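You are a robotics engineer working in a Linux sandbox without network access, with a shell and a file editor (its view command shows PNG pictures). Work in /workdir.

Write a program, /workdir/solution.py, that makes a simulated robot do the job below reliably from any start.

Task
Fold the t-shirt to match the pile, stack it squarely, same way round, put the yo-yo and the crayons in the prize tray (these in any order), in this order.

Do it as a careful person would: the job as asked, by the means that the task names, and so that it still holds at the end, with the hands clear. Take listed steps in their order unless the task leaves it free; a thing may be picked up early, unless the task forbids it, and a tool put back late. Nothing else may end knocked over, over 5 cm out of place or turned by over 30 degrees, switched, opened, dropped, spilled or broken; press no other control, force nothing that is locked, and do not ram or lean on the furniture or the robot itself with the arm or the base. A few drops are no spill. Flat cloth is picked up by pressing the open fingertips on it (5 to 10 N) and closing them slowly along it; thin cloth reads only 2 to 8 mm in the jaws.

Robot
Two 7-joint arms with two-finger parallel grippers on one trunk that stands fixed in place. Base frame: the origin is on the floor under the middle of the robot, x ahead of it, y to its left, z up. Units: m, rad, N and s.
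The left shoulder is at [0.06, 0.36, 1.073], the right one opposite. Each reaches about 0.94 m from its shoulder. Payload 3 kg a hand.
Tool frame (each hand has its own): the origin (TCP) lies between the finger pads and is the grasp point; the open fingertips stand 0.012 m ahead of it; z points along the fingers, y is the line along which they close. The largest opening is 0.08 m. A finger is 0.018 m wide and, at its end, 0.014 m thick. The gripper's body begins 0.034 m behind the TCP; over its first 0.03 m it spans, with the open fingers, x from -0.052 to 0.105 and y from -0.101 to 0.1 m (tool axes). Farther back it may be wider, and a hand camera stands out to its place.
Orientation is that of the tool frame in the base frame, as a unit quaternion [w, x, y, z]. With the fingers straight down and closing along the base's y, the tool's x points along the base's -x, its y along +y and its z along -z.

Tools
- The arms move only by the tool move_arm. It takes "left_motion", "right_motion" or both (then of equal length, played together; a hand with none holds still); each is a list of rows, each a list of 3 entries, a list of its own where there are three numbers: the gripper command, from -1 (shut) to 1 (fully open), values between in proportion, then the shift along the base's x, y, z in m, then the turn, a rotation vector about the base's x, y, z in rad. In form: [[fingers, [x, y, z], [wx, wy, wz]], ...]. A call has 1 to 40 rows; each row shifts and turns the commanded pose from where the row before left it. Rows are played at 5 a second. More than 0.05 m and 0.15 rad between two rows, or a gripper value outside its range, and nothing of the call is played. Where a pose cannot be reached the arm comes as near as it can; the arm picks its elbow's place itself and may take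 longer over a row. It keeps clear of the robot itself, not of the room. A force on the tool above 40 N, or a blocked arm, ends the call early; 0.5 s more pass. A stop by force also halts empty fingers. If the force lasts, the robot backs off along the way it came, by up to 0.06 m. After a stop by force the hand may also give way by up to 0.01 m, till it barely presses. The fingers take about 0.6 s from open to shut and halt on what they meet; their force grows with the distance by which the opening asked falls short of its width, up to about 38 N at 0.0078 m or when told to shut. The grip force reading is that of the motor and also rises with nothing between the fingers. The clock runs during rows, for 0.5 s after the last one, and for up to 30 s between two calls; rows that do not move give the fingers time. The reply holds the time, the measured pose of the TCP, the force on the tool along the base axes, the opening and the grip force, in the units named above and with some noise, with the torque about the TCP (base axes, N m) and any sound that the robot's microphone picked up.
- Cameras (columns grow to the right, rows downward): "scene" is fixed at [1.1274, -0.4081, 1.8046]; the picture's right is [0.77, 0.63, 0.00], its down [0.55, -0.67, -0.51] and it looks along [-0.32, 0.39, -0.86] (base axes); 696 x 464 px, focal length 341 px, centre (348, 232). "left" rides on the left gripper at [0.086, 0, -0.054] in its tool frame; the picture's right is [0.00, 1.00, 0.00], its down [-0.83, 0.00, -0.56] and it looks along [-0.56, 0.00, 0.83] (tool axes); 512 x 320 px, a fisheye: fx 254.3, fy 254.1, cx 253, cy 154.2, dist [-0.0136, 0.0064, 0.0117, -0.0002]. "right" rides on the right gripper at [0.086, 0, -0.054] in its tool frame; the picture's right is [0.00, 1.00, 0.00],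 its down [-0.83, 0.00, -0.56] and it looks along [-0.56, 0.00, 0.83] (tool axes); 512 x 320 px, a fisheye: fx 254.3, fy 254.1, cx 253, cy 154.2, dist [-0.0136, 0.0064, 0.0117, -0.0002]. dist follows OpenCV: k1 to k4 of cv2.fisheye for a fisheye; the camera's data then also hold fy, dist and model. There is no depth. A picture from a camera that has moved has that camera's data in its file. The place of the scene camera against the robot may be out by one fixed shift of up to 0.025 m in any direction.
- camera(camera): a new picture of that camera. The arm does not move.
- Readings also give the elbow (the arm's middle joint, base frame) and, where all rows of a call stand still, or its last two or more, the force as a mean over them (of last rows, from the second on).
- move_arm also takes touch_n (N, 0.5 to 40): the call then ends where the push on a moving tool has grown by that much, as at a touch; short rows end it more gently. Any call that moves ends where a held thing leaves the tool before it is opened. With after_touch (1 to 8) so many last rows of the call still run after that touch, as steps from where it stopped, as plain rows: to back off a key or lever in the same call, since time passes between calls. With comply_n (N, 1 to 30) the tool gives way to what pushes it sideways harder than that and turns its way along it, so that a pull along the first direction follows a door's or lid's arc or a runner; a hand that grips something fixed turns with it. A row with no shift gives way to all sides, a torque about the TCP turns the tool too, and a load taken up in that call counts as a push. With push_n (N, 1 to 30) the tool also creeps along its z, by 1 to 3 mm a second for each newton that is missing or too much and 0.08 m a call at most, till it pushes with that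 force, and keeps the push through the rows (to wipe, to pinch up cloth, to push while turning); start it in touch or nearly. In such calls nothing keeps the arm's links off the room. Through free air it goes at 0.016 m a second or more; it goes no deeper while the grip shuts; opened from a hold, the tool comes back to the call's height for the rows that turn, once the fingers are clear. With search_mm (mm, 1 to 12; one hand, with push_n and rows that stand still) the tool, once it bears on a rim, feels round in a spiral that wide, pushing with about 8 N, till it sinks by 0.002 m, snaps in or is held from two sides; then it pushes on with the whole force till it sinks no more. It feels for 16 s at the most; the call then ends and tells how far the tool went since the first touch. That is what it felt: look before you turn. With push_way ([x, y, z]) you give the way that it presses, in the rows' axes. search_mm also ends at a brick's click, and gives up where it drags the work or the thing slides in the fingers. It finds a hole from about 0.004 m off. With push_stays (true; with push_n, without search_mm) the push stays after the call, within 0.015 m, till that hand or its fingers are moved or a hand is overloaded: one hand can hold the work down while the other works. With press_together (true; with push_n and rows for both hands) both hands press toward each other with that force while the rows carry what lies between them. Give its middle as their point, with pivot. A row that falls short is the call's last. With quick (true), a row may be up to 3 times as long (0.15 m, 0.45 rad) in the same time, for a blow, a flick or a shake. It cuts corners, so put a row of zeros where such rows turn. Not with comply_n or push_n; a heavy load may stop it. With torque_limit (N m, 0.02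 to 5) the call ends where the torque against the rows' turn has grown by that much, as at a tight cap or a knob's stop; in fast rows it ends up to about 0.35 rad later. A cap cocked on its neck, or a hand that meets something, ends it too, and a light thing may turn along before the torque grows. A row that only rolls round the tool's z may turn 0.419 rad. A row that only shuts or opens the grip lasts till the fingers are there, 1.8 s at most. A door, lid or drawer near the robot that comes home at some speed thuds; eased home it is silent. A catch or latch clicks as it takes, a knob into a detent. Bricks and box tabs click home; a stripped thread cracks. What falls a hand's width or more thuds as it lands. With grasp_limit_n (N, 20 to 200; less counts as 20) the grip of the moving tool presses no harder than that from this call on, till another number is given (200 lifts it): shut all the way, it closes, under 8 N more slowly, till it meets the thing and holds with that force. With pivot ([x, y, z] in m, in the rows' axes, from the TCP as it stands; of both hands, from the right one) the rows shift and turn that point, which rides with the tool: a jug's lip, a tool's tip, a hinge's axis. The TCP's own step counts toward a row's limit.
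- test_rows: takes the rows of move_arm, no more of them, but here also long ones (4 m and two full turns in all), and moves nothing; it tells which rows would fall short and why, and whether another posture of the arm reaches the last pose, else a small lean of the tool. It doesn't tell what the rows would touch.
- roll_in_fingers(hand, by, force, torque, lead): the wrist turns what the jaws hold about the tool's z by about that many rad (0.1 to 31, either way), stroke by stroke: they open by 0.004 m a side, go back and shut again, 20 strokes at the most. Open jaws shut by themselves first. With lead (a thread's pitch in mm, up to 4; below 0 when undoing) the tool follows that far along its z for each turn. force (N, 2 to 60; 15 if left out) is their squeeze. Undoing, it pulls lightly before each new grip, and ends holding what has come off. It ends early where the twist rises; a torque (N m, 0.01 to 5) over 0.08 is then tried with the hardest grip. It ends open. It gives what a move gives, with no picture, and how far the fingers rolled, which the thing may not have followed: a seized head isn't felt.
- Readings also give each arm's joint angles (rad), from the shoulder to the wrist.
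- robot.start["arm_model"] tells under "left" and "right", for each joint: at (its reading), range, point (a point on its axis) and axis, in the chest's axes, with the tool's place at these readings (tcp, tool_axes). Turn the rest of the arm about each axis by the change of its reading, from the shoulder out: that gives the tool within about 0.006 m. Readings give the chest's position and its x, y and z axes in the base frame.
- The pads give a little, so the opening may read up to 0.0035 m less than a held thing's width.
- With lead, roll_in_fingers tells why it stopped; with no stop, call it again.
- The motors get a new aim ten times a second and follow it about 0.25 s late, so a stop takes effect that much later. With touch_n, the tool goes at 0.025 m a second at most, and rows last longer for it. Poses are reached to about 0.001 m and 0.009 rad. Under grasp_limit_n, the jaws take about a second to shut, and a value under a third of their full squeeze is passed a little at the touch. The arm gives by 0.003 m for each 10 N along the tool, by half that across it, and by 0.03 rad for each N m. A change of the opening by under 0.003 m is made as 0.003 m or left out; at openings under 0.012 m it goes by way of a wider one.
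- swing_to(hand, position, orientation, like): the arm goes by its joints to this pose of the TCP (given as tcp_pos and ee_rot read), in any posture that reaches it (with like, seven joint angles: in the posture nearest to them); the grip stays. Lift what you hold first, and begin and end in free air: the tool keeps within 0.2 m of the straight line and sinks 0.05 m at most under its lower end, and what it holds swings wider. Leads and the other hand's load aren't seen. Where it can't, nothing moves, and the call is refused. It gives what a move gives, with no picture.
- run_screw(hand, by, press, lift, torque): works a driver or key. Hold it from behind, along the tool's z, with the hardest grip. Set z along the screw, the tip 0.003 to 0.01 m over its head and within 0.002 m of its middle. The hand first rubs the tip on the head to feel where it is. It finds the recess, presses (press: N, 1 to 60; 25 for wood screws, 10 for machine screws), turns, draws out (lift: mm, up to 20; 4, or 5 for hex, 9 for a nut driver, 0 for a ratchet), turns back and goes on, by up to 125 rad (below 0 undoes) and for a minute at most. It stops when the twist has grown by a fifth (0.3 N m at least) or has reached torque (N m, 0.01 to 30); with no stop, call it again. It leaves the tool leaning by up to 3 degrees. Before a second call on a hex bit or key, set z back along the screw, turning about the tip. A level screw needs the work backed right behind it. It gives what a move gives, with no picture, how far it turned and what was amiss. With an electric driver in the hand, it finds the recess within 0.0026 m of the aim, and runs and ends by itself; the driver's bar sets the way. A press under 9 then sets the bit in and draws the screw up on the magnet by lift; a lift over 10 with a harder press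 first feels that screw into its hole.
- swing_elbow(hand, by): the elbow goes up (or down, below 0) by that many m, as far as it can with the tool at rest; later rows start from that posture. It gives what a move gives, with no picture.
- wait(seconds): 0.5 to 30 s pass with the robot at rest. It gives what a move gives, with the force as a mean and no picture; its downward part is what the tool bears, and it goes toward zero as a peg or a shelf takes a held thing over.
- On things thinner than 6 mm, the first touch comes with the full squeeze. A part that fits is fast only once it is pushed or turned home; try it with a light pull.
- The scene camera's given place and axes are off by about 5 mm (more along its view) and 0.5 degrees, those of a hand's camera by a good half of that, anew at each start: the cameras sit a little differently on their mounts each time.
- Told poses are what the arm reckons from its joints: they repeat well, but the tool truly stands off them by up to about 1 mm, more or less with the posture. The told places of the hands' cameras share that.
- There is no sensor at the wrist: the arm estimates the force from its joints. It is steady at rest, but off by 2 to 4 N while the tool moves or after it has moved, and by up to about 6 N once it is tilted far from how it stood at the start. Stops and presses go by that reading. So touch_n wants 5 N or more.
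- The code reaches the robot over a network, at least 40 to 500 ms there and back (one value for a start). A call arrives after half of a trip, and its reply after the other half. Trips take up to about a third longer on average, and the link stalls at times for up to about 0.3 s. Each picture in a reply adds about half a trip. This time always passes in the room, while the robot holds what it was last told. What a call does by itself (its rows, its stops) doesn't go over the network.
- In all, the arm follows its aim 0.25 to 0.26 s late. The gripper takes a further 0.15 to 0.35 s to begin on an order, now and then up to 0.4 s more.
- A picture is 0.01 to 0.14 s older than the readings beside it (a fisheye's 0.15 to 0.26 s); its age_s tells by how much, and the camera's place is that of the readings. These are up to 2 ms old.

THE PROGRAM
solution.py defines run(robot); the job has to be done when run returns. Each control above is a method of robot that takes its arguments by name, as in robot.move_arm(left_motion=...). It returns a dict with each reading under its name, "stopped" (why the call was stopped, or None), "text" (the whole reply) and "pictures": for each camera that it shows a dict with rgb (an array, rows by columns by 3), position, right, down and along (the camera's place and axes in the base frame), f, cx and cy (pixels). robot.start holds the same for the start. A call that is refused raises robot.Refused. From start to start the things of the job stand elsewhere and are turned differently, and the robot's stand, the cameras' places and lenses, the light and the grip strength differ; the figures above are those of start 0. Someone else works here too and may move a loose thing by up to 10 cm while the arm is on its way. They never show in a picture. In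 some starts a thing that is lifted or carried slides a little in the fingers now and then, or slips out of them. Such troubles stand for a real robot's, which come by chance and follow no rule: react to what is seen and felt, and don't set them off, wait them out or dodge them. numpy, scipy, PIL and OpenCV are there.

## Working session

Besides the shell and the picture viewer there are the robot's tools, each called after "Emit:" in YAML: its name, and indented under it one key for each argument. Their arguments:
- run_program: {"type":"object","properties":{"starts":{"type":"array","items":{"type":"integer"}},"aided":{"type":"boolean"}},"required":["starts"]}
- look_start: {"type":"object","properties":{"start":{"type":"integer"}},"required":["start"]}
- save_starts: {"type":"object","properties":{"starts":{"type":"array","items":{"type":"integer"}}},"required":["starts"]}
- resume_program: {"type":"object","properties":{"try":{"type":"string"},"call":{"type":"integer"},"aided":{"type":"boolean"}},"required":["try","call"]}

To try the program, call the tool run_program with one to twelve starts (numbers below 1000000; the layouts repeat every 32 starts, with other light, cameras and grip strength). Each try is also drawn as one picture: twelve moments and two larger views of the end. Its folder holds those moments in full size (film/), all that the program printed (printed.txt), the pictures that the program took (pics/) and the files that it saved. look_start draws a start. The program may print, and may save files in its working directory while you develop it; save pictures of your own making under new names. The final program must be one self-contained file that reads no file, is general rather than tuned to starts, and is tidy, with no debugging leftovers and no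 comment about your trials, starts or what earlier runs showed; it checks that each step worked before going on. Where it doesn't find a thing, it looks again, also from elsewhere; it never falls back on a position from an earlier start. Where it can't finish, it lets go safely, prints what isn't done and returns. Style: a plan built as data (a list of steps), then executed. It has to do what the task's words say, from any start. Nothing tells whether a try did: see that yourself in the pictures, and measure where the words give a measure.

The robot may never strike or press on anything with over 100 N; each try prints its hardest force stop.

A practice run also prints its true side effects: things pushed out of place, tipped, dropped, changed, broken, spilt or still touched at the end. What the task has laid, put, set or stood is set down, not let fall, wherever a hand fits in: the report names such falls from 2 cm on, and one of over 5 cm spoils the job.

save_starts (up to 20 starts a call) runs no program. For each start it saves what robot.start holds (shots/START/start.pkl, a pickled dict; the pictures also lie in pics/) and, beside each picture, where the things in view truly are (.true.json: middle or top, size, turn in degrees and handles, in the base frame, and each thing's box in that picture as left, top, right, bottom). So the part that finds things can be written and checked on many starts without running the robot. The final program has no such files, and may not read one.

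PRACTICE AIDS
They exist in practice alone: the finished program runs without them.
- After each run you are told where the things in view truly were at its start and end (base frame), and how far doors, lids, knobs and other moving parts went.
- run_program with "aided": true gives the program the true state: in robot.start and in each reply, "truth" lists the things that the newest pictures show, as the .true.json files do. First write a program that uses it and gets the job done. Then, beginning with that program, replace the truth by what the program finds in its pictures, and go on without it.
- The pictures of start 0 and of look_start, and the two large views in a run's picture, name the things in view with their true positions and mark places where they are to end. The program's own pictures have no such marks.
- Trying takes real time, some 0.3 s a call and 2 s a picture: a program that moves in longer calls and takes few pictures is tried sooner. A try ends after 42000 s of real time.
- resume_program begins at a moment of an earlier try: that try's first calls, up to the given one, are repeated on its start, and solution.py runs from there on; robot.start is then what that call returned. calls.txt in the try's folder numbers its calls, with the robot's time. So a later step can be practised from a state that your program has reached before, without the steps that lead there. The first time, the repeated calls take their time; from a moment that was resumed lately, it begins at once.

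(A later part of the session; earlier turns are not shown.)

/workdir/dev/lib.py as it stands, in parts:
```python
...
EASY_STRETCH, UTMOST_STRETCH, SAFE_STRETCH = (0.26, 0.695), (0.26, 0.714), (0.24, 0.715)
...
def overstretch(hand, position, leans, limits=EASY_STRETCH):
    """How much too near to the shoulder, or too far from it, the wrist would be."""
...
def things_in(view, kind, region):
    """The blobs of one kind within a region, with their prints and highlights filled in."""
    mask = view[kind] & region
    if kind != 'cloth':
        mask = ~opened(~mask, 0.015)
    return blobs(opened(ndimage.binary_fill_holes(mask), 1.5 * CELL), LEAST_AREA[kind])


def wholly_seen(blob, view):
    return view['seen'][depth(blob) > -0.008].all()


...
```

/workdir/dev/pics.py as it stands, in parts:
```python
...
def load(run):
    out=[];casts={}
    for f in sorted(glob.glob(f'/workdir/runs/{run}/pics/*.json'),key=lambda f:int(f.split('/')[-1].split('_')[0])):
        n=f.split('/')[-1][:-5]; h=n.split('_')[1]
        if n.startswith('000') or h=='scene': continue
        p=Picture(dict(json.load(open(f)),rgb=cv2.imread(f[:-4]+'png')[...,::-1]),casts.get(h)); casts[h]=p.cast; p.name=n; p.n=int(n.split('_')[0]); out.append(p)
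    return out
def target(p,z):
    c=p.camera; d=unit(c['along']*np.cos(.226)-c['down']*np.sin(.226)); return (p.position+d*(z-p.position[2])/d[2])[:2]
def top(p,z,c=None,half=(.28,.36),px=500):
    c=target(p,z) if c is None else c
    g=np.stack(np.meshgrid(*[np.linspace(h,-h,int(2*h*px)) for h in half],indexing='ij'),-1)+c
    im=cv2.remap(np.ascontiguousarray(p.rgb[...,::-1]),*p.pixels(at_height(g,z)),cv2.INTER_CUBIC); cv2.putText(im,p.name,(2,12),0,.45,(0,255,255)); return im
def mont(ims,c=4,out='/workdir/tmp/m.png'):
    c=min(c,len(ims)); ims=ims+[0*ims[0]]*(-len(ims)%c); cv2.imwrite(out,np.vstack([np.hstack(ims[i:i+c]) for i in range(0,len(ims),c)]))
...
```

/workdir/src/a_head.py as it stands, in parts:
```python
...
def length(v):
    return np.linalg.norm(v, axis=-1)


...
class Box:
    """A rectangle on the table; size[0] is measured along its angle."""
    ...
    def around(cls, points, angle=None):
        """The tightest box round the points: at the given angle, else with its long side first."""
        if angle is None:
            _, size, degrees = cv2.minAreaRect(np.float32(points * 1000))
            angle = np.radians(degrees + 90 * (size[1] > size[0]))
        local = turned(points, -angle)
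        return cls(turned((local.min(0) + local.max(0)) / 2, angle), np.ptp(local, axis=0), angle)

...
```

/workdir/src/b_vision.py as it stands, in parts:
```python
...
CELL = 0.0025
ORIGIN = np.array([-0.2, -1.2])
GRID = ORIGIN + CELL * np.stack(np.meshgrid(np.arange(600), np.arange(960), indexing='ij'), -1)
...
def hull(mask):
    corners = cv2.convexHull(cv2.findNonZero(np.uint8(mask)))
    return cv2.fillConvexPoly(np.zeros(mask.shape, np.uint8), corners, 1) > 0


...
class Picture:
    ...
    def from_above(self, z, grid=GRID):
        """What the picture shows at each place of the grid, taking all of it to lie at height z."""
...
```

```bash
cd /workdir && cat src/c_arms.py
```

```text
# ---------------------------------------------------------------- the arms
# A pose is [x, y, z, yaw, lean x, lean y]. At yaw 0 the jaws close along y and the camera is on the robot's side;
# the lean is how far, and which way, the fingers point away from straight down.

SIDE = {'left': 1, 'right': -1}
OTHER = {'left': 'right', 'right': 'left'}
SHOULDER = {hand: np.array([0.06, 0.36 * side, 1.073]) for hand, side in SIDE.items()}
WRIST_BACK, WRIST_ASIDE = 0.207, 0.088
EASY_STRETCH, UTMOST_STRETCH, SAFE_STRETCH = (0.26, 0.695), (0.26, 0.714), (0.24, 0.715)
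UPRIGHT_REACH, LEANING_REACH, RAISED_REACH = (0.31, 0.78), (0.22, 0.85), (0.2, 0.89)
NEAR_HAND_REACH, FAR_HAND_REACH, STACKING_REACH = (0.33, 0.85), (0.25, 0.77), (0.23, 0.85)
YAW_MIDDLE, YAW_PLAY = -0.785, 2.65
FINGERTIP, WIDE_OPEN = 0.012, 0.08
CAMERA_PLACE, CAMERA_SIGHT = np.array([0.086, 0, -0.054]), unit([-0.36, 0, 0.93])
HAND_BALLS = np.array([[0, 0.065, -0.065], [0, -0.065, -0.065], [0.07, 0, -0.065], [0, 0, -0.14], [0, 0, -0.25]])
BALL_RADII = np.array([0.07, 0.07, 0.07, 0.09, 0.17])
ROW_TIME, OUT_OF_REACH = 0.2, 'out of reach'
LOOKOUT = {hand: np.array([0.52, 0.36 * side, 1.33, 0, -0.42, 0]) for hand, side in SIDE.items()}
ASIDE = {hand: np.array([0.42, 0.58 * side, 1.25, 0, -0.2, 0]) for hand, side in SIDE.items()}


def tool_axes(pose):
    turn = Rotation.from_rotvec([pose[5], -pose[4], 0]) * Rotation.from_rotvec([0, 0, pose[3]])
    return turn.as_matrix() * [-1, 1, -1]


def overstretch(hand, position, leans, limits=EASY_STRETCH):
    """How much too near to the shoulder, or too far from it, the wrist would be."""
    tilt = length(leans)[..., None]
    fingers = np.concatenate([leans * np.sinc(tilt / np.pi), -np.cos(tilt)], -1)
    arm = position - WRIST_BACK * fingers - SHOULDER[hand]
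    stretch = np.hypot((arm * fingers).sum(-1), length(np.cross(arm, fingers)) - WRIST_ASIDE)
    return np.maximum(np.maximum(limits[0] - stretch, stretch - limits[1]), 0)


def pose_at(hand, position, yaw, lean=(0, 0), level=False, limits=EASY_STRETCH):
    """A pose with as little added lean as the reach asks for. A level one keeps both fingertips equally high."""
    position = np.asarray(position, float)
    direction = way(yaw) if level else unit((position - SHOULDER[hand])[:2])
    added = np.linspace(-1.2, 1.2, 241)
    leans = lean + added[:, None] * direction
    allowed = (length(leans) <= max(0.8, length(lean))) & ((leans @ direction <= 0.43) | (not level))
    cost = overstretch(hand, position, leans, limits) + 1e-3 * np.abs(added) + ~allowed
    return np.r_[position, yaw, leans[cost.argmin()]]


def reach_to_spare(hand, points, reach=LEANING_REACH):
    radius = length(np.asarray(points)[..., :2] - SHOULDER[hand][:2])
    return np.minimum(radius - reach[0], reach[1] - radius)


def middle_yaw(hand, position):
    return bearing(position[..., :2] - SHOULDER[hand][:2]) + SIDE[hand] * YAW_MIDDLE


def yaws_for(hand, position, closing):
    """The yaws within the wrist's range at which the jaws close along the given line."""
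    middle = middle_yaw(hand, position)
    offsets = wrap(bearing(closing) + np.array([np.pi, -np.pi]) / 2 - middle)
    return middle + offsets[np.abs(offsets) < YAW_PLAY]


def hand_balls(path):
    """The room that a hand and its wrist want at each pose, as the middles of some balls."""
    return np.array([pose[:3] + HAND_BALLS @ tool_axes(pose).T for pose in path])


def crowding(one, other):
    return np.max(BALL_RADII + BALL_RADII[:, None] - length(one[:, None] - other[:, :, None]), initial=0)


def viewing_pose(hand, target, height):
    """The hand's camera looks at the target from that height: from straight above, or as nearly as the arm reaches."""
    for share in np.arange(0, 0.7, 0.02):
        eye = target + at_height(share * (SHOULDER[hand] - target), height)
        lean = np.array([np.arctan2(target[0] - eye[0], height) + np.arcsin(CAMERA_SIGHT[0]), 0])
        position = eye - tool_axes(np.r_[eye, 0, lean]) @ CAMERA_PLACE
        if not overstretch(hand, position, lean, (0, EASY_STRETCH[1])):
            break
    return pose_at(hand, position, 0, lean)


def shifted(hand, pose, by):
    return pose_at(hand, pose[:3] + by, pose[3], pose[4:])


class Arms:
    def __init__(self, robot):
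        self.robot, self.reading, self.casts = robot, robot.start, {}
        self.gap = {hand: self.width(hand) for hand in SIDE}
        self.gap = {h: 0. if robot.start[h + '_grasp_force'] > 3 else self.gap[h] for h in SIDE}; self.calls = self.shots = 0; self.t0 = time.time(); self.truth = {}  #dbg

    def width(self, hand):
        return self.reading[hand + '_gripper_width']

    def pose(self, hand):
        position = np.array(self.reading[hand + '_tcp_pos'])
        axes = Rotation.from_quat(np.roll(self.reading[hand + '_ee_rot'], -1)).as_matrix()
        lean = axes[:2, 2] / np.sinc(np.arccos(np.clip(-axes[2, 2], -1, 1)) / np.pi)
        yaw = bearing(-Rotation.from_rotvec([-lean[1], lean[0], 0]).apply(axes[:, 0]))
        middle = middle_yaw(hand, position)
        return np.r_[position, middle + wrap(yaw - middle), lean]

    def rows(self, hand, poses):
        axes = [tool_axes(pose) for pose in poses]
        fingers = float(np.clip(2 * self.gap[hand] / WIDE_OPEN - 1, -1, 1))
        return [[fingers, (poses[i + 1] - poses[i])[:3].tolist(),
                 Rotation.from_matrix(axes[i + 1] @ axes[i].T).as_rotvec().tolist()] for i in range(len(poses) - 1)]

    def play(self, rows, **options):
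        """Returns why the rows were cut short, if they were."""
        for first in range(0, max(map(len, rows.values())), 40):
            motions = {hand + '_motion': own[first:first + 40] for hand, own in rows.items()}
            self.reading = self.robot.move_arm(**motions, **options)
            d = self.reading; self.calls += 1; log('%3d %-10s t=%.1f r=%.0f' % (self.calls, [n for n in (sys._getframe(k).f_code.co_name for k in range(2, 7)) if n not in ('play', 'follow', 'move', 'jaws', '<listcomp>')][0][:10], d['clock'], time.time() - self.t0), *['%s %s F%s w%.1f q%s' % (h[0], self.pose(h), d[h + '_contact_force'], d[h + '_gripper_width'] * 1e3, np.round(d[h + '_joint angles'], 1)) for h in rows], (d['stopped'] or '')[:70], [l[:260] for l in d['text'].split('\n') if 'reach' in l or 'sound' in l or 'thud' in l] or '')  #dbg
            if self.reading['stopped'] or OUT_OF_REACH in self.reading['text']:
                return self.reading['stopped'] or OUT_OF_REACH
        return None

    def move(self, paths, speed=0.22, ease=1, **options):
        """The hands go together through their poses. Ease is the number of rows over which the speed changes."""
        paths = {hand: np.atleast_2d(path) for hand, path in paths.items()}
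        count = max(map(len, paths.values()))
        stops = np.stack([np.vstack([self.pose(hand), path] + [path[-1]] * (count - len(path)))
                          for hand, path in paths.items()], 1)
        track = [stops[:1]] * ease
        for start, end in zip(stops, stops[1:]):
            step = end - start
            seconds = max(length(step[:, :3]).max() / speed, length(step[:, 3:] * [1, 1.2, 1.2]).max() / 0.65, ROW_TIME)
            track.append(np.linspace(start, end, int(np.ceil(seconds / ROW_TIME)) + 1)[1:])
        track = np.concatenate(track + [stops[-1:]] * (ease - 1))
        track = np.array([track[i:i + ease].mean(0) for i in range(len(track) - ease + 1)])
        track = np.array([[pose_at(hand, pose[:3], pose[3], pose[4:], limits=SAFE_STRETCH)
                           for hand, pose in zip(paths, poses)] for poses in track])
        for _ in range(3):
            stopped = self.follow(list(paths), track, **options)
            now = np.array([self.pose(hand) for hand in paths])
            reached = length((track - now)[..., :3]).sum(1).argmin()
            if stopped != OUT_OF_REACH or reached > len(track) - 3:
                break
            track = np.concatenate([[now], track[reached + 2:]])
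        if not options and length((track[-1] - now)[:, :3]).max() > 0.015:
            raise Trouble(f'a move ended early ({stopped})')
        return stopped

    def follow(self, hands, track, **options):
        """Plays a track of poses, with any step that is too long for a row split up."""
        steps = np.diff(track, axis=0)
        sizes = np.maximum(length(steps[..., :3]) / 0.049, length(steps[..., 3:] * [1, 1.2, 1.2]) / 0.135).max(1)
        pieces = [np.linspace(start, end, int(size) + 2)[1:] for start, end, size in zip(track, track[1:], sizes)]
        track = np.concatenate([track[:1], *pieces])
        return self.play({hand: self.rows(hand, track[:, i]) for i, hand in enumerate(hands)}, **options)

    def shortfall(self, paths):
        """By how much the arms would miss these poses, going there from where they are. An idle one goes aside."""
        motions, count = {}, max(map(len, paths.values()))
        for hand in SIDE:
            path = paths.get(hand, [ASIDE[hand]] * count)
            approach = np.linspace(self.pose(hand), shifted(hand, path[0], [0, 0, 0.12]), 7)
            approach[1:] = [pose_at(hand, pose[:3], pose[3], pose[4:]) for pose in approach[1:]]
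            motions[hand + '_motion'] = self.rows(hand, [*approach, *path])
        misses = re.findall(r'short by (\S+) m and (\S+) rad', (text := self.robot.test_rows(**motions)['text']))
        self.calls += 1; log('%3d test' % self.calls, [p[0][3:] for p in paths.values()], text[:170].replace('\n', '|'))  #dbg
        return max((float(metres) + 0.1 * float(angle) for metres, angle in misses), default=float('short' in text))

    def jaws(self, hands, gap, **options):
        self.gap.update(dict.fromkeys(hands, gap))
        self.play({hand: self.rows(hand, [self.pose(hand)] * 2) for hand in hands}, **options)

    def touch_down(self, hand, distance, force=6):
        """Lowers the hand; returns whether it met something. One stop may be noise, so it takes two at one height."""
        lowest, last = self.pose(hand) - [0, 0, distance, 0, 0, 0], np.inf
        while self.move({hand: lowest}, speed=0.008, touch_n=force):
            if last - self.pose(hand)[2] < 0.002:
                return True
            last = self.pose(hand)[2]
        return False

    def travel(self, goals, safe_z):
        """Through free air: up to the safe height, across, and down. Hands that are close draw apart to turn."""
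        def ways_out(poses):
            between = np.sum([SIDE[hand] * at_height(pose, 0) for hand, pose in poses.items()], 0)
            apart = unit(between) * max(0, 0.36 - length(between)) / 2 * (len(poses) == 2)
            for hand, pose in poses.items():
                off_trunk = max(0, 0.3 - pose[0]) * (SIDE[hand] * pose[1] < 0.1)
                raised = shifted(hand, pose, [off_trunk, 0, max(0, safe_z - pose[2])])
                yield [raised, shifted(hand, raised, SIDE[hand] * apart)] if apart.any() else [raised]
        leaving, coming = ways_out({hand: self.pose(hand) for hand in goals}), ways_out(goals)
        self.move({hand: [*out, *back[::-1], goals[hand]] for hand, out, back in zip(goals, leaving, coming)}, ease=2)

    def untwist(self, hand):
        """With the hand in free air, brings a stray elbow back over the line from shoulder to hand."""
        joints, pose = self.reading[hand + '_joint angles'], self.pose(hand)
        swing = -SIDE[hand] * float(bearing(pose[:3] - SHOULDER[hand]))
        if abs(joints[2]) > 0.55:
            like = [swing, 0, 0, joints[3], 0, joints[5], float(np.clip(swing + SIDE[hand] * pose[3], -2.8, 2.8))]
            with suppress(self.robot.Refused):
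                self.calls += 1  #dbg
                self.reading = self.robot.swing_to(hand=hand, position=self.reading[hand + '_tcp_pos'],
                                                   orientation=self.reading[hand + '_ee_rot'], like=like)
            log('%3d untwist' % self.calls, hand, self.reading['clock'], np.round(joints, 1), np.round(self.reading[hand + '_joint angles'], 1), self.pose(hand) - pose, self.reading['stopped'])  #dbg

    def picture(self, hand):
        if self.width(hand) < WIDE_OPEN - 0.003:
            self.jaws([hand], WIDE_OPEN)
        reply = self.robot.camera(camera=hand)
        self.calls += 1; self.shots += 1; p = reply['pictures'][hand]; name = 'p%03d_%s' % (self.shots, hand); pickle.dump(dict(p, truth=reply.get('truth')), open(name + '.pkl', 'wb')); cv2.imwrite(name + '.png', p['rgb'][..., ::-1]); log('%3d' % self.calls, name, *[{k: v for k, v in t.items() if k not in ('name', 'box', 'corners')} for t in reply.get('truth') or [] if t['name'] == 'orange t-shirt'])  #dbg
        picture = Picture(reply['pictures'][hand], self.casts.get(hand))
        self.casts[hand] = picture.cast
        return picture
```

```bash
cd /workdir && python3 - <<'E'
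import json,glob,numpy as np
R=[]
for d in glob.glob('shots/*'):
    s=d.split('/')[-1]; T={}
    for f in glob.glob(d+'/pics/*.true.json')+glob.glob(d+'/*.true.json'):
        j=json.load(open(f)); 
        for t in (j if isinstance(j,list) else j.get('things',[])): T[t['name']]=t
    for n,t in T.items():
        if 'yo' in n or 'cray' in n:
            p=np.array(t.get('middle') or t.get('top') or t.get('position'))[:2]
            R.append((min(np.hypot(p[0]-.06,p[1]-k*.36) for k in (1,-1)),n,s,int(s)%32,p.round(3).tolist()))
R.sort(reverse=True)
for r in R[:45]: print('%.3f'%r[0],*r[1:])
print(len(R))
E
cat src/d_table.py
```

```text
# ---------------------------------------------------------------- what is on the table

TOYS = ('crayons', 'yo-yo')
HEIGHT = {'yo-yo': 0.032, 'crayons': 0.02, 'tray': 0.03}
LEAST_AREA = {'yo-yo': 0.0012, 'crayons': 0.0015, 'tray': 0.01, 'cloth': 0.012}


def things_in(view, kind, region):
    """The blobs of one kind within a region, with their prints and highlights filled in."""
    mask = view[kind] & region
    if kind != 'cloth':
        mask = ~opened(~mask, 0.015)
    return blobs(opened(ndimage.binary_fill_holes(mask), 1.5 * CELL), LEAST_AREA[kind])


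def wholly_seen(blob, view):
    return view['seen'][depth(blob) > -0.008].all()


def gripper_skin(gap):
    """Points on the fingers and on the gripper's body, in the tool's axes."""
    fingers = product((-0.011, 0.011), np.outer((1, -1), (gap / 2, gap / 2 + 0.016)).ravel(), (FINGERTIP,))
    body = product(np.linspace(-0.052, 0.105, 12), np.linspace(-0.1, 0.1, 11), (-0.034, -0.1))
    return np.array([*fingers, *body])


class Table:
    """The table top and the things on it, from pictures taken high above it."""

    def __init__(self, pictures, z):
        self.pictures, self.z = pictures, z
        views = [picture.from_above(z) for picture in pictures]
        bare, seen = (np.sum([view[kind] for view in views], 0) for kind in ('table', 'seen'))
        found = blobs(opened(bare > seen / 2, 0.01), 0.1)
        if not found:
            raise Trouble('no table in sight')
        self.extent = Box.around(GRID[found[0]]).facing(0)
        beyond = self.extent.outside(GRID)
        self.top = hull(blobs(opened((bare > 0) & (beyond < 0), 0.01), 0.1)[0])
        self.things = {}
        for picture in pictures:
            self.note(picture, picture.from_above(z + 0.02))
        known = np.any([view[kind] for view in views for kind in LEAST_AREA], 0)
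        unknown = (beyond < -0.01) & ~known & (bare == 0) & (seen > 0)
        self.from_edge = depth(self.top)
        standing = [hull(blob) for blob in blobs(opened(unknown, 0.025), 0.015) if self.from_edge[blob].max() > 0.03]
        self.from_fixtures = -depth(np.any([np.zeros_like(unknown), *standing], 0))
        self.fixtures = self.from_fixtures < 0  #dbg
        self.pile_height, self.pile_topping = 0.06, 0

    def note(self, picture, view):
        """Keeps, for each thing, the sighting from most nearly above it."""
        found = [(kind, blob) for kind in HEIGHT for blob in things_in(view, kind, self.top)[:1]]
        for blob in things_in(view, 'cloth', self.top)[:2]:
            square = blob.sum() * CELL ** 2 > 0.85 * Box.around(GRID[blob]).size.prod()
            found.append(('pile' if square else 'shirt', blob))
        for name, blob in found:
            box = Box.around(GRID[blob])
            box.slant = length(box.centre - picture.position[:2]) + (not wholly_seen(blob, view))
            if name not in self.things or box.slant < self.things[name].slant:
                self.things[name] = box

    def room(self, points, ignore=()):
        """How far each point is from the table's edge and from the things on it."""
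        gaps = [box.outside(points) - 0.02 * (name == 'pile')
                for name, box in self.things.items() if name != 'shirt' and name not in ignore]
        return np.min([sample(self.from_edge, points), sample(self.from_fixtures, points), *gaps], 0)

    def relief(self, points, ignore=()):
        """How high things stand at each point."""
        heights = [np.clip(3.2 * (0.005 - sample(self.from_fixtures, points)), 0, 0.3)]
        for name, height in {**HEIGHT, 'pile': self.pile_height + self.pile_topping}.items():
            if name in self.things and name not in ignore:
                beyond = self.things[name].outside(points[..., :2])
                heights.append(height * ((beyond < 0.003) & ((beyond > -0.008) | (name != 'tray'))))
        return np.max(heights, 0)

    def clash(self, pose, gap, ignore=(), shifts=np.zeros(3)):
        """How deep the gripper would stand in things, at the pose or at each shift from it."""
        skin = gripper_skin(gap) @ tool_axes(pose).T + pose[:3] + shifts[..., None, :]
        heights = self.relief(skin, ignore)
        return np.max((self.z + heights - skin[..., 2]) * (heights > 0), -1, initial=0)

    def best_site(self, cloth, holds, angles, near, ignore=(), extra_cost=None):
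        """Where a piece of work fits: the cloth's points on free table, each hold (hand, point, reach) within reach.

        The angles come in order of preference. Returns the misfit, and the place and angle of the work's axes."""
        origins = GRID[::6, ::6][self.from_edge[::6, ::6] > -0.1]
        sites = []
        for angle in angles:
            cramped = np.maximum(0.025 - self.room(origins[:, None] + turned(cloth, angle), ignore), 0)
            misfit = cramped.max(1) + 60 * cramped.max(1) ** 2 + 3 * cramped.mean(1)
            misfit += 0.02 * length(origins + turned(cloth.mean(0), angle) - near) + 0.02 * abs(angle - angles[0])
            if extra_cost:
                misfit += extra_cost(origins, angle)
            for hand, point, reach in holds:
                places = origins + turned(point, angle)
                spare = reach_to_spare(hand, places, reach)
                misfit += (1.5 if reach == RAISED_REACH else 5) * np.maximum(0.01 - spare, 0)
                misfit += 0.15 * np.maximum(0.07 - spare, 0)
                if reach != RAISED_REACH:
                    hemmed_in = np.maximum(0.08 - sample(self.from_fixtures, places), 0)
                    misfit += (6 if reach == FAR_HAND_REACH else 2) * hemmed_in
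                    misfit += sum(0.3 * np.maximum(0.1 - self.things[toy].outside(places), 0)
                                  for toy in TOYS if toy not in ignore)
            sites.append((misfit.min(), origins[misfit.argmin()], angle))
        return min(sites, key=lambda site: site[0])


def angles_about(angle, play, step=0.15):
    return angle + np.array(sorted(np.arange(-round(play / step), round(play / step) + 1) * step, key=abs))

Traceback (most recent call last):
  File "<stdin>", line 10, in <module>
IndexError: too many indices for array: array is 0-dimensional, but 1 were indexed
```

```bash
cd /workdir && f=$(ls shots/0/pics/*scene*.true.json); python3 -c "
import json;print(json.dumps(json.load(open('$f')))[:900])"
```

```text
{"time_s": 0.0, "things": [{"name": "orange t-shirt", "centre": [0.716, 0.252, 0.766], "corners": [[0.85, 0.244, 0.769], [0.695, 0.371, 0.743], [0.567, 0.256, 0.748], [0.735, 0.125, 0.745]], "top_z": 0.82, "own_corners": [[0.733, 0.195, 0.745], [0.689, 0.227, 0.742], [0.75, 0.258, 0.741], [0.571, 0.268, 0.747]], "lies_open": 0.21, "neck": [0.683, 0.297, 0.742], "box": [341, 179, 402, 227]}, {"name": "yo-yo", "centre": [0.946, 0.224, 0.756], "size": [0.054, 0.054, 0.032], "yaw": -23.0, "tilt": 0, "foot_top_z": [0.74, 0.772], "box": [411, 232, 428, 248]}, {"name": "tray", "top": [0.964, -0.324, 0.744], "size": [0.164, 0.114], "yaw": -122.0}, {"name": "crayons", "centre": [0.945, 0.382, 0.75], "size": [0.092, 0.04, 0.02], "yaw": 99.0, "tilt": 0, "foot_top_z": [0.74, 0.76], "box": [432, 200, 453, 225]}]}
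```

```bash
cd /workdir && python3 - <<'E'
import json,glob,numpy as np
R=[]
for d in glob.glob('shots/*'):
    s=d.split('/')[-1]; T={}
    for f in glob.glob(d+'/pics/*.true.json'):
        for t in json.load(open(f))['things']: T[t['name']]=t
    for n,t in T.items():
        if 'yo' in n or 'cray' in n:
            p=np.array(t['centre'])[:2]
            R.append((min(np.hypot(p[0]-.06,p[1]-k*.36) for k in (1,-1)),n,s,int(s)%32,p.round(3).tolist()))
R.sort(reverse=True)
for n in ('yo-yo','crayons'): print(n,' '.join('%.3f:%s(%d)'%(r[0],r[2],r[3]) for r in [r for r in R if r[1]==n][:40]))
print(len(R))
E
```

```text
yo-yo 0.900:362(10) 0.900:202(10) 0.896:96(0) 0.896:0(0) 0.896:1088(0) 0.896:1056(0) 0.839:330(10) 0.837:328(8) 0.837:1128(8) 0.837:104(8) 0.835:1098(10) 0.835:1034(10) 0.835:1002(10) 0.831:6(6) 0.831:358(6) 0.831:326(6) 0.831:1030(6) 0.830:55(23) 0.830:1047(23) 0.823:98(2) 0.823:66(2) 0.823:34(2) 0.823:1154(2) 0.815:87(23) 0.815:375(23) 0.815:311(23) 0.815:1143(23) 0.815:1111(23) 0.812:44(12) 0.812:364(12) 0.812:300(12) 0.812:108(12) 0.802:1058(2) 0.792:1144(24) 0.792:1048(24) 0.791:88(24) 0.786:1073(17) 0.781:346(26) 0.781:1064(8) 0.778:1018(26)
crayons 0.885:96(0) 0.885:1088(0) 0.885:1056(0) 0.885:0(0) 0.877:362(10) 0.877:202(10) 0.856:330(10) 0.856:55(23) 0.856:1047(23) 0.835:1098(10) 0.835:1034(10) 0.835:1002(10) 0.826:359(7) 0.818:98(2) 0.818:66(2) 0.818:34(2) 0.818:1154(2) 0.817:6(6) 0.817:358(6) 0.817:326(6) 0.817:1030(6) 0.800:309(21) 0.800:341(21) 0.800:21(21) 0.800:1141(21) 0.800:1109(21) 0.800:1077(21) 0.800:1045(21) 0.800:1013(21) 0.783:73(9) 0.783:41(9) 0.776:1073(17) 0.771:1057(1) 0.766:328(8) 0.766:1128(8) 0.766:104(8) 0.760:42(10) 0.760:1066(10) 0.758:1058(2) 0.757:44(12)
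704
```

```bash
cd /workdir && python3 - <<'E'
import sys
sys.path.insert(0,'dev')
from pics import *
for t in (.7,.76,.8):
    r=np.arange(.8,.95,.001); P=np.c_[.06+r,.36+0*r,.758+0*r]; print(t,r[overstretch('left',P,np.array([t,0]),UTMOST_STRETCH)<=0].max())
P=load('043_start254'); z=.736
sel=[p for p in P if 20<=p.n]
print([p.n for p in sel])
mont([top(p,z+.02,half=(.26,.32),px=400) for p in sel[:30]],c=6)
E
```

```text
0.7 0.8820000000000001
0.76 0.8830000000000001
0.8 0.8840000000000001
[24, 27, 31, 41, 43, 47, 57, 68, 82, 96, 108, 119, 129, 132, 153, 155, 163, 165, 167, 169, 171, 174, 176, 178, 181, 190, 192, 196, 204, 206, 209, 217, 219, 221, 223, 226, 234, 236, 238, 240, 242]
```

View /workdir/tmp/m.png

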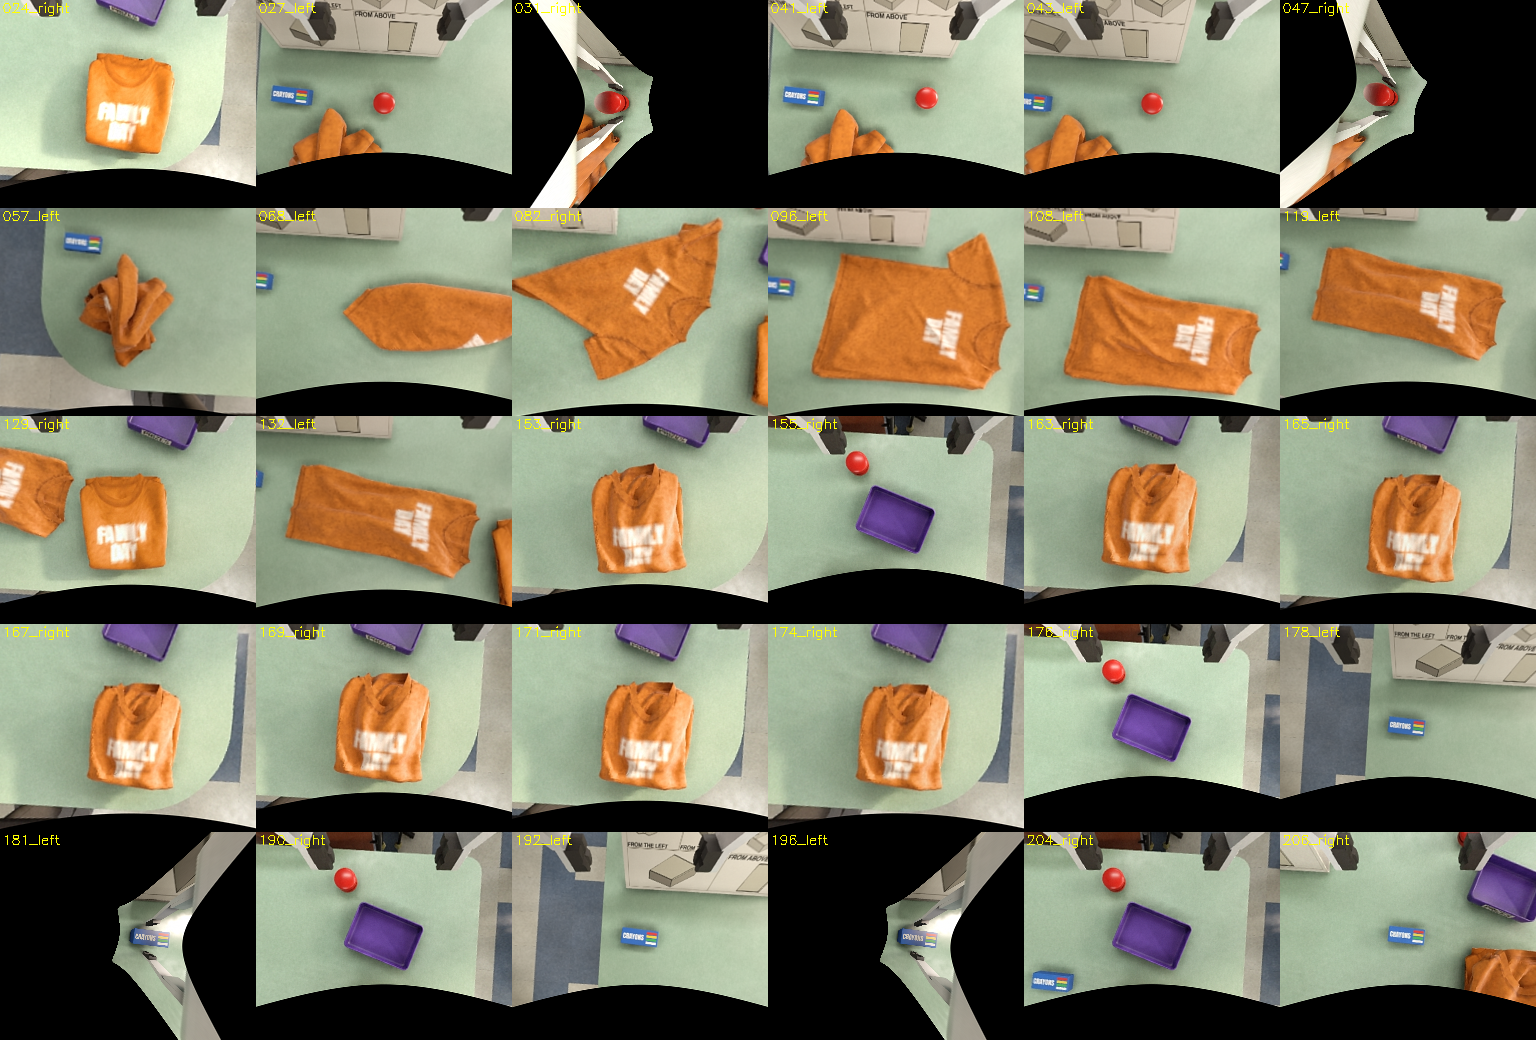

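```bash
cd /workdir && python3 - <<'E'
import sys
sys.path.insert(0,'dev')
from pics import *
P={p.n:p for p in load('043_start254')}; z=.736; ims=[]
for n in (153,163,165,167,174):
    p=P[n]; v=p.from_above(z+.0585); c=target(p,z+.06); b=things_in(v,'cloth',length(GRID-c)<.25)[0]
    print(n,b.sum()*CELL**2/(.208*.231),wholly_seen(hull(b),v),Box.around(GRID[b]).size,p.cast)
    i,j=((c-ORIGIN)/CELL).astype(int); m=np.dstack([v['cloth'],b,v['table']])[i-80:i+80,j-80:j+80][::-1,::-1]; ims.append(cv2.resize(np.uint8(m)*255,(300,300)))
row=np.hstack(ims)
big=np.hstack([top(P[n],z+h,half=(.25,.25),px=1000) for n,h in ((96,.004),(108,.004),(163,.06))])
cv2.imwrite('tmp/m.png',np.vstack([row,big]))
E
```

```text
153 0.93630328005328 True [0.246 0.204] [0.01  0.069]
163 0.6202131202131203 True [0.245 0.192] [0.01  0.069]
165 0.6242455461205462 True [0.244 0.19 ] [0.01  0.069]
167 0.6177416333666335 True [0.248 0.185] [0.01  0.069]
174 0.6199529637029637 True [0.244 0.189] [0.01  0.069]
```

View /workdir/tmp/m.png

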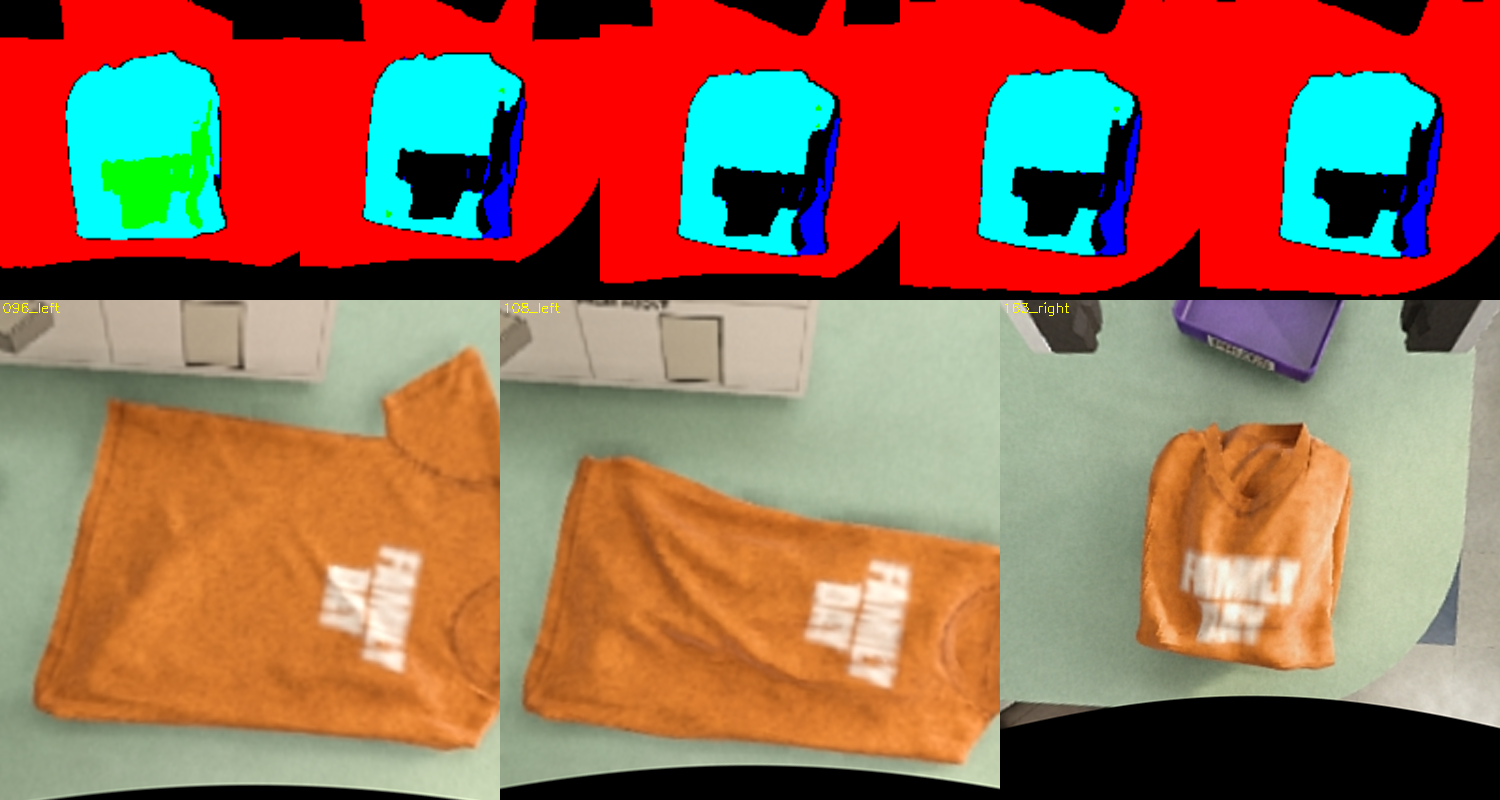

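```bash
cd /workdir; ls runs/043_start254 runs/043_start254/film; ls runs | tail -20 | tr '\n' ' '; cat dev/fin2.py; cat dev/corners.py | head -30
```

```text
runs/043_start254:
calls.txt
film
film.png
pics
printed.txt
solution.py

runs/043_start254/film:
00_0s.png
01_27s.png
02_55s.png
03_83s.png
04_120s.png
05_165s.png
06_211s.png
07_268s.png
08_339s.png
09_406s.png
10_511s.png
11_598s.png
042_start237 042_start238 042_start239 042_start240 042_start241 042_start242 042_start243 042_start244 043_start245 043_start246 043_start247 043_start248 043_start249 043_start250 043_start251 043_start252 043_start253 043_start254 043_start255 043_start256 """fin2.py batch z1 z2 ... (tray 'top' z of each start): the stacked shirts from above in the pile's axes, for final-form runs"""
import sys
sys.path.insert(0,'/workdir/dev')
from pics import *
def blob(p,z):
    v=p.from_above(z); c=target(p,z); bl=things_in(v,'cloth',length(GRID-c)<.35)
    b=min(bl,key=lambda b:length(GRID[b].mean(0)-c),default=None)
    return (b,v) if b is not None and length(GRID[b].mean(0)-c)<.1 else (None,v)
ims=[]
for d,z in zip(sorted(glob.glob(f'/workdir/runs/{sys.argv[1]}_start*')),map(float,sys.argv[2:])):
    z-=.004; P=load(d.split('/')[-1]); B=[blob(p,z+.02)[0] for p in P]; L=[Box.around(GRID[b]).size[0] if b is not None else 0 for b in B]
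    for i in range(1,len(P)-1):
        if L[i]>.42 and .2<L[i+1]<.33 and .2<L[i-1] and P[i+1].n-P[i].n>8 and P[i].n-P[i-1].n<6 and i>10 and (i+2>=len(P) or L[i+2]<.4 or P[i+2].n-P[i+1].n>6):
            v=P[i-1].from_above(z+.031); c=GRID[B[i+1]].mean(0); st=Box.around(GRID[blob(P[i],z+.004)[0]])
            b=things_in(v,'cloth',(length(GRID-c)<.19)&((st.outside(GRID)>0)|(st.size[0]>.52)))[0]; pile=Box.around(outline_of(b)); le=lettering(b,v)
            pile=pile.facing(pile.angle+np.pi/2*pile.local(le).std(0).argmin()); pile=pile.facing(pile.angle+np.pi*(pile.local(le)[:,0].mean()>0))
            p=P[i+1]; b,v=blob(p,z+.0585); o=pile.local(outline_of(b)); x,y=(o-o.mean(0)).T
            box=Box.around(o,np.mean([np.polyfit(x[e],y[e],1)[0] for e in [(np.abs(x)<.07)&(y*s>0) for s in (1,-1)]])); x,y=box.local(o).T
            out=max(np.max(y*s)-np.median(s*y[(np.abs(x)<.08)&(y*s>0)]) for s in (1,-1))
            print(d[-3:],p.name,'pile',pile.size,'size',box.size,'edges',np.r_[-o.min(0),o.max(0)]-np.tile(pile.size/2,2),'out %.3f turn %.1f print %.3f'%(out,np.degrees(box.angle),box.local(pile.local(lettering(b,v)).mean(0))[1]))
            g=np.linspace(.15,-.15,330); pts=pile.place(np.stack(np.meshgrid(g,g,indexing='ij'),-1))
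            im=cv2.remap(np.ascontiguousarray(p.rgb[...,::-1]),*p.pixels(at_height(pts,z+.06)),cv2.INTER_CUBIC)
            h=np.int32(pile.size[::-1]/2*1100); cv2.rectangle(im,tuple((165-h).tolist()),tuple((165+h).tolist()),(255,255,255),1)
            cv2.putText(im,d.split('start')[1],(2,12),0,.45,(0,255,255)); ims.append(im)
mont(ims)
import re,sys,glob,numpy as np
np.set_printoptions(precision=0,suppress=True,linewidth=200)
def box(l):
    c=re.findall(r'centre=array\(\[ *([-\d.]+) *, *([-\d.]+)',l)[0]; a=float(re.findall(r'angle=(?:np.float64\()?([-\d.e]+)',l)[0]); return np.array(c,float),a
def loc(t,b):
    p=np.array(t['own_corners']+[t['neck']])[:,:2]-b[0]; z=(p@[1,1j])*np.exp(-1j*b[1]); return ' '.join('(%4.0f,%4.0f)'%(1e3*k.real,1e3*k.imag) for k in z)
for d in sorted(glob.glob('runs/%s_start*'%sys.argv[1])):
    out=[]
    for l in open(d+'/log.txt'):
        if re.search(r' p\d{3}_\w+ {',l): t=eval(l[l.index('{'):])
        if l.startswith('   strip'): out.append(loc(t,box(l)))
        if l.startswith('pile'): p=box(l)
        if l.startswith('final') and len(out)<2: out.append(loc(t,p))
    print('%3s'%d.split('start')[1],' | '.join(out))
```

```bash
cd /workdir && python3 - <<'E'
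import pickle,numpy as np
np.set_printoptions(precision=1,suppress=True,linewidth=200)
D=[d for d in pickle.load(open('tmp/D.pkl','rb')) if d['n'][0]<135]; print(len(D))
g=lambda f,DD=D:1e3*np.array([f(d) for d in DD])
for name,DD in (('old',[d for d in D if d['run']<'042']),('new',[d for d in D if d['run']>'042'])):
    print(name,len(DD))
    for k,f in dict(P1=lambda d:d['P1'][:,1],G1=lambda d:d['G1'][:,1],P1x=lambda d:d['P1'][:,0],A1=lambda d:d['A1'],B1=lambda d:d['B1'],A2=lambda d:d['A2'],A3=lambda d:d['A3'],P2=lambda d:-d['P2'][:,1],P2x=lambda d:d['P2'][:,0],G2=lambda d:-d['G2'][:,1],B2=lambda d:d['B2'],B3=lambda d:d['B3'],c1=lambda d:d['c1'],c2=lambda d:d['c2'],c3=lambda d:d['c3'],pr2=lambda d:d['pr2'],pr3=lambda d:d['pr3'],a3=lambda d:[d['a3']],top=lambda d:[d['o%d'%k][:,0].max() for k in (1,2,3)]).items():
        v=g(f,DD); print('  ',k,v.mean(0),'sd',v.std(0))
def reg(y,X):
    A=np.c_[X-X.mean(0),np.ones(len(y))]; c=np.linalg.lstsq(A,y,rcond=None)[0]; return 'coef %s mean X %s  sd %.1f -> %.1f'%(np.round(c,2).tolist(),X.mean(0),y.std(),(y-A@c).std())
for i in range(5): print('A3',i,reg(g(lambda d:d['A3'][i]),g(lambda d:np.r_[d['P1'][:,1],d['A1'][0]])))
for i in range(5): print('B3',i,reg(g(lambda d:d['B3'][i]),g(lambda d:np.r_[-d['P2'][:,1],d['B2'][0],d['B2'][4]])))
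E
```

```text
68
old 44
   P1 [104.6  85.3] sd [3.  4.6]
   G1 [94.1 94.1] sd [3.5 3.5]
   P1x [ 115.7 -292.9] sd [3.1 5.9]
   A1 [156.2 159.2 162.4 257.9 197.4] sd [ 6.2  4.7  4.3 13.   6.2]
   B1 [177.1 163.6 148.1 133.7 126.1] sd [6.5 6.6 6.8 5.8 7.7]
   A2 [ 99.4  95.   93.4  99.8 106.6] sd [4.3 4.5 5.3 4.2 4.5]
   A3 [100.8 100.   98.6 102.2 104.9] sd [5.8 5.2 5.5 4.2 4.4]
   P2 [94.5 92.8] sd [7.3 7.4]
   P2x [ 114.  -303.3] sd [4.7 5.2]
   G2 [89.8 96.4] sd [5.5 6.6]
   B2 [168.5 159.9 147.6 135.5 129.9] sd [7.8 7.1 8.3 8.2 8.4]
   B3 [ 98.3  94.7  94.7  97.1 102.3] sd [7.4 6.9 7.2 8.  9.4]
   c1 [152.6   0.1] sd [3.7 5.5]
   c2 [148.8   4.5] sd [2.9 5.4]
   c3 [147.8  -2.4] sd [3.  5.3]
   pr2 [5.8 7.2] sd [3.  3.2]
   pr3 [ 6.9 -1.9] sd [3.5 4.2]
   a3 [10.2] sd [15.2]
   top [157.3 154.1 154.7] sd [3.4 3.  3.5]
new 24
   P1 [103.2  89.8] sd [3.4 4.5]
   G1 [94.7 94.7] sd [2.4 2.4]
   P1x [ 114.5 -292.7] sd [4.2 7.4]
   A1 [154.7 159.3 162.3 261.3 194.1] sd [ 9.8  5.3  3.2  8.  11.1]
   B1 [174.4 160.1 144.3 131.  122.8] sd [13.  10.8  9.6  8.2  8.8]
   A2 [106.1  96.9  93.6  99.5 105.7] sd [11.5  5.2  4.9  4.1  5. ]
   A3 [109.  102.7  99.9 102.  103.4] sd [11.1  6.5  6.8  6.1  7.2]
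   P2 [91.8 97.9] sd [10.8  5.7]
   P2x [ 112.4 -303.6] sd [6.2 5.4]
   G2 [90.2 98.7] sd [12.  12.8]
   B2 [167.3 156.1 142.2 131.1 124.2] sd [12.5 10.7 10.   8.9  9. ]
   B3 [102.8  97.7  95.3  97.8 101.5] sd [ 9.1 10.5 11.3 11.  11.8]
   c1 [151.2   0.3] sd [3.5 7.1]
   c2 [147.8   5.3] sd [2.6 6.4]
   c3 [148.3  -4. ] sd [3.2 6.8]
   pr2 [6.4 5.6] sd [3.4 3.6]
   pr3 [ 7.4 -4.4] sd [ 3.8 10.6]
   a3 [13.6] sd [13.8]
   top [156.4 153.1 154.7] sd [3.4 2.9 3.4]
A3 0 coef [-0.28, 1.12, -0.57, 103.73] mean X [104.1  86.9 155.7]  sd 9.0 -> 7.8
A3 1 coef [-0.3, 0.63, -0.24, 100.92] mean X [104.1  86.9 155.7]  sd 5.8 -> 5.3
A3 2 coef [-0.25, 0.55, -0.09, 99.04] mean X [104.1  86.9 155.7]  sd 6.0 -> 5.6
A3 3 coef [0.1, 0.3, -0.05, 102.12] mean X [104.1  86.9 155.7]  sd 4.9 -> 4.7
A3 4 coef [0.36, 0.15, 0.04, 104.35] mean X [104.1  86.9 155.7]  sd 5.6 -> 5.3
B3 0 coef [0.39, 0.8, -0.3, -0.01, 99.9] mean X [ 93.5  94.6 168.1 127.9]  sd 8.3 -> 4.6
B3 1 coef [0.57, 0.7, -0.26, -0.09, 95.73] mean X [ 93.5  94.6 168.1 127.9]  sd 8.4 -> 3.9
B3 2 coef [0.73, 0.54, -0.18, -0.09, 94.91] mean X [ 93.5  94.6 168.1 127.9]  sd 8.8 -> 3.9
B3 3 coef [0.79, 0.48, -0.22, -0.15, 97.37] mean X [ 93.5  94.6 168.1 127.9]  sd 9.1 -> 4.4
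B3 4 coef [0.96, 0.3, -0.14, -0.06, 101.99] mean X [ 93.5  94.6 168.1 127.9]  sd 10.3 -> 5.0
```

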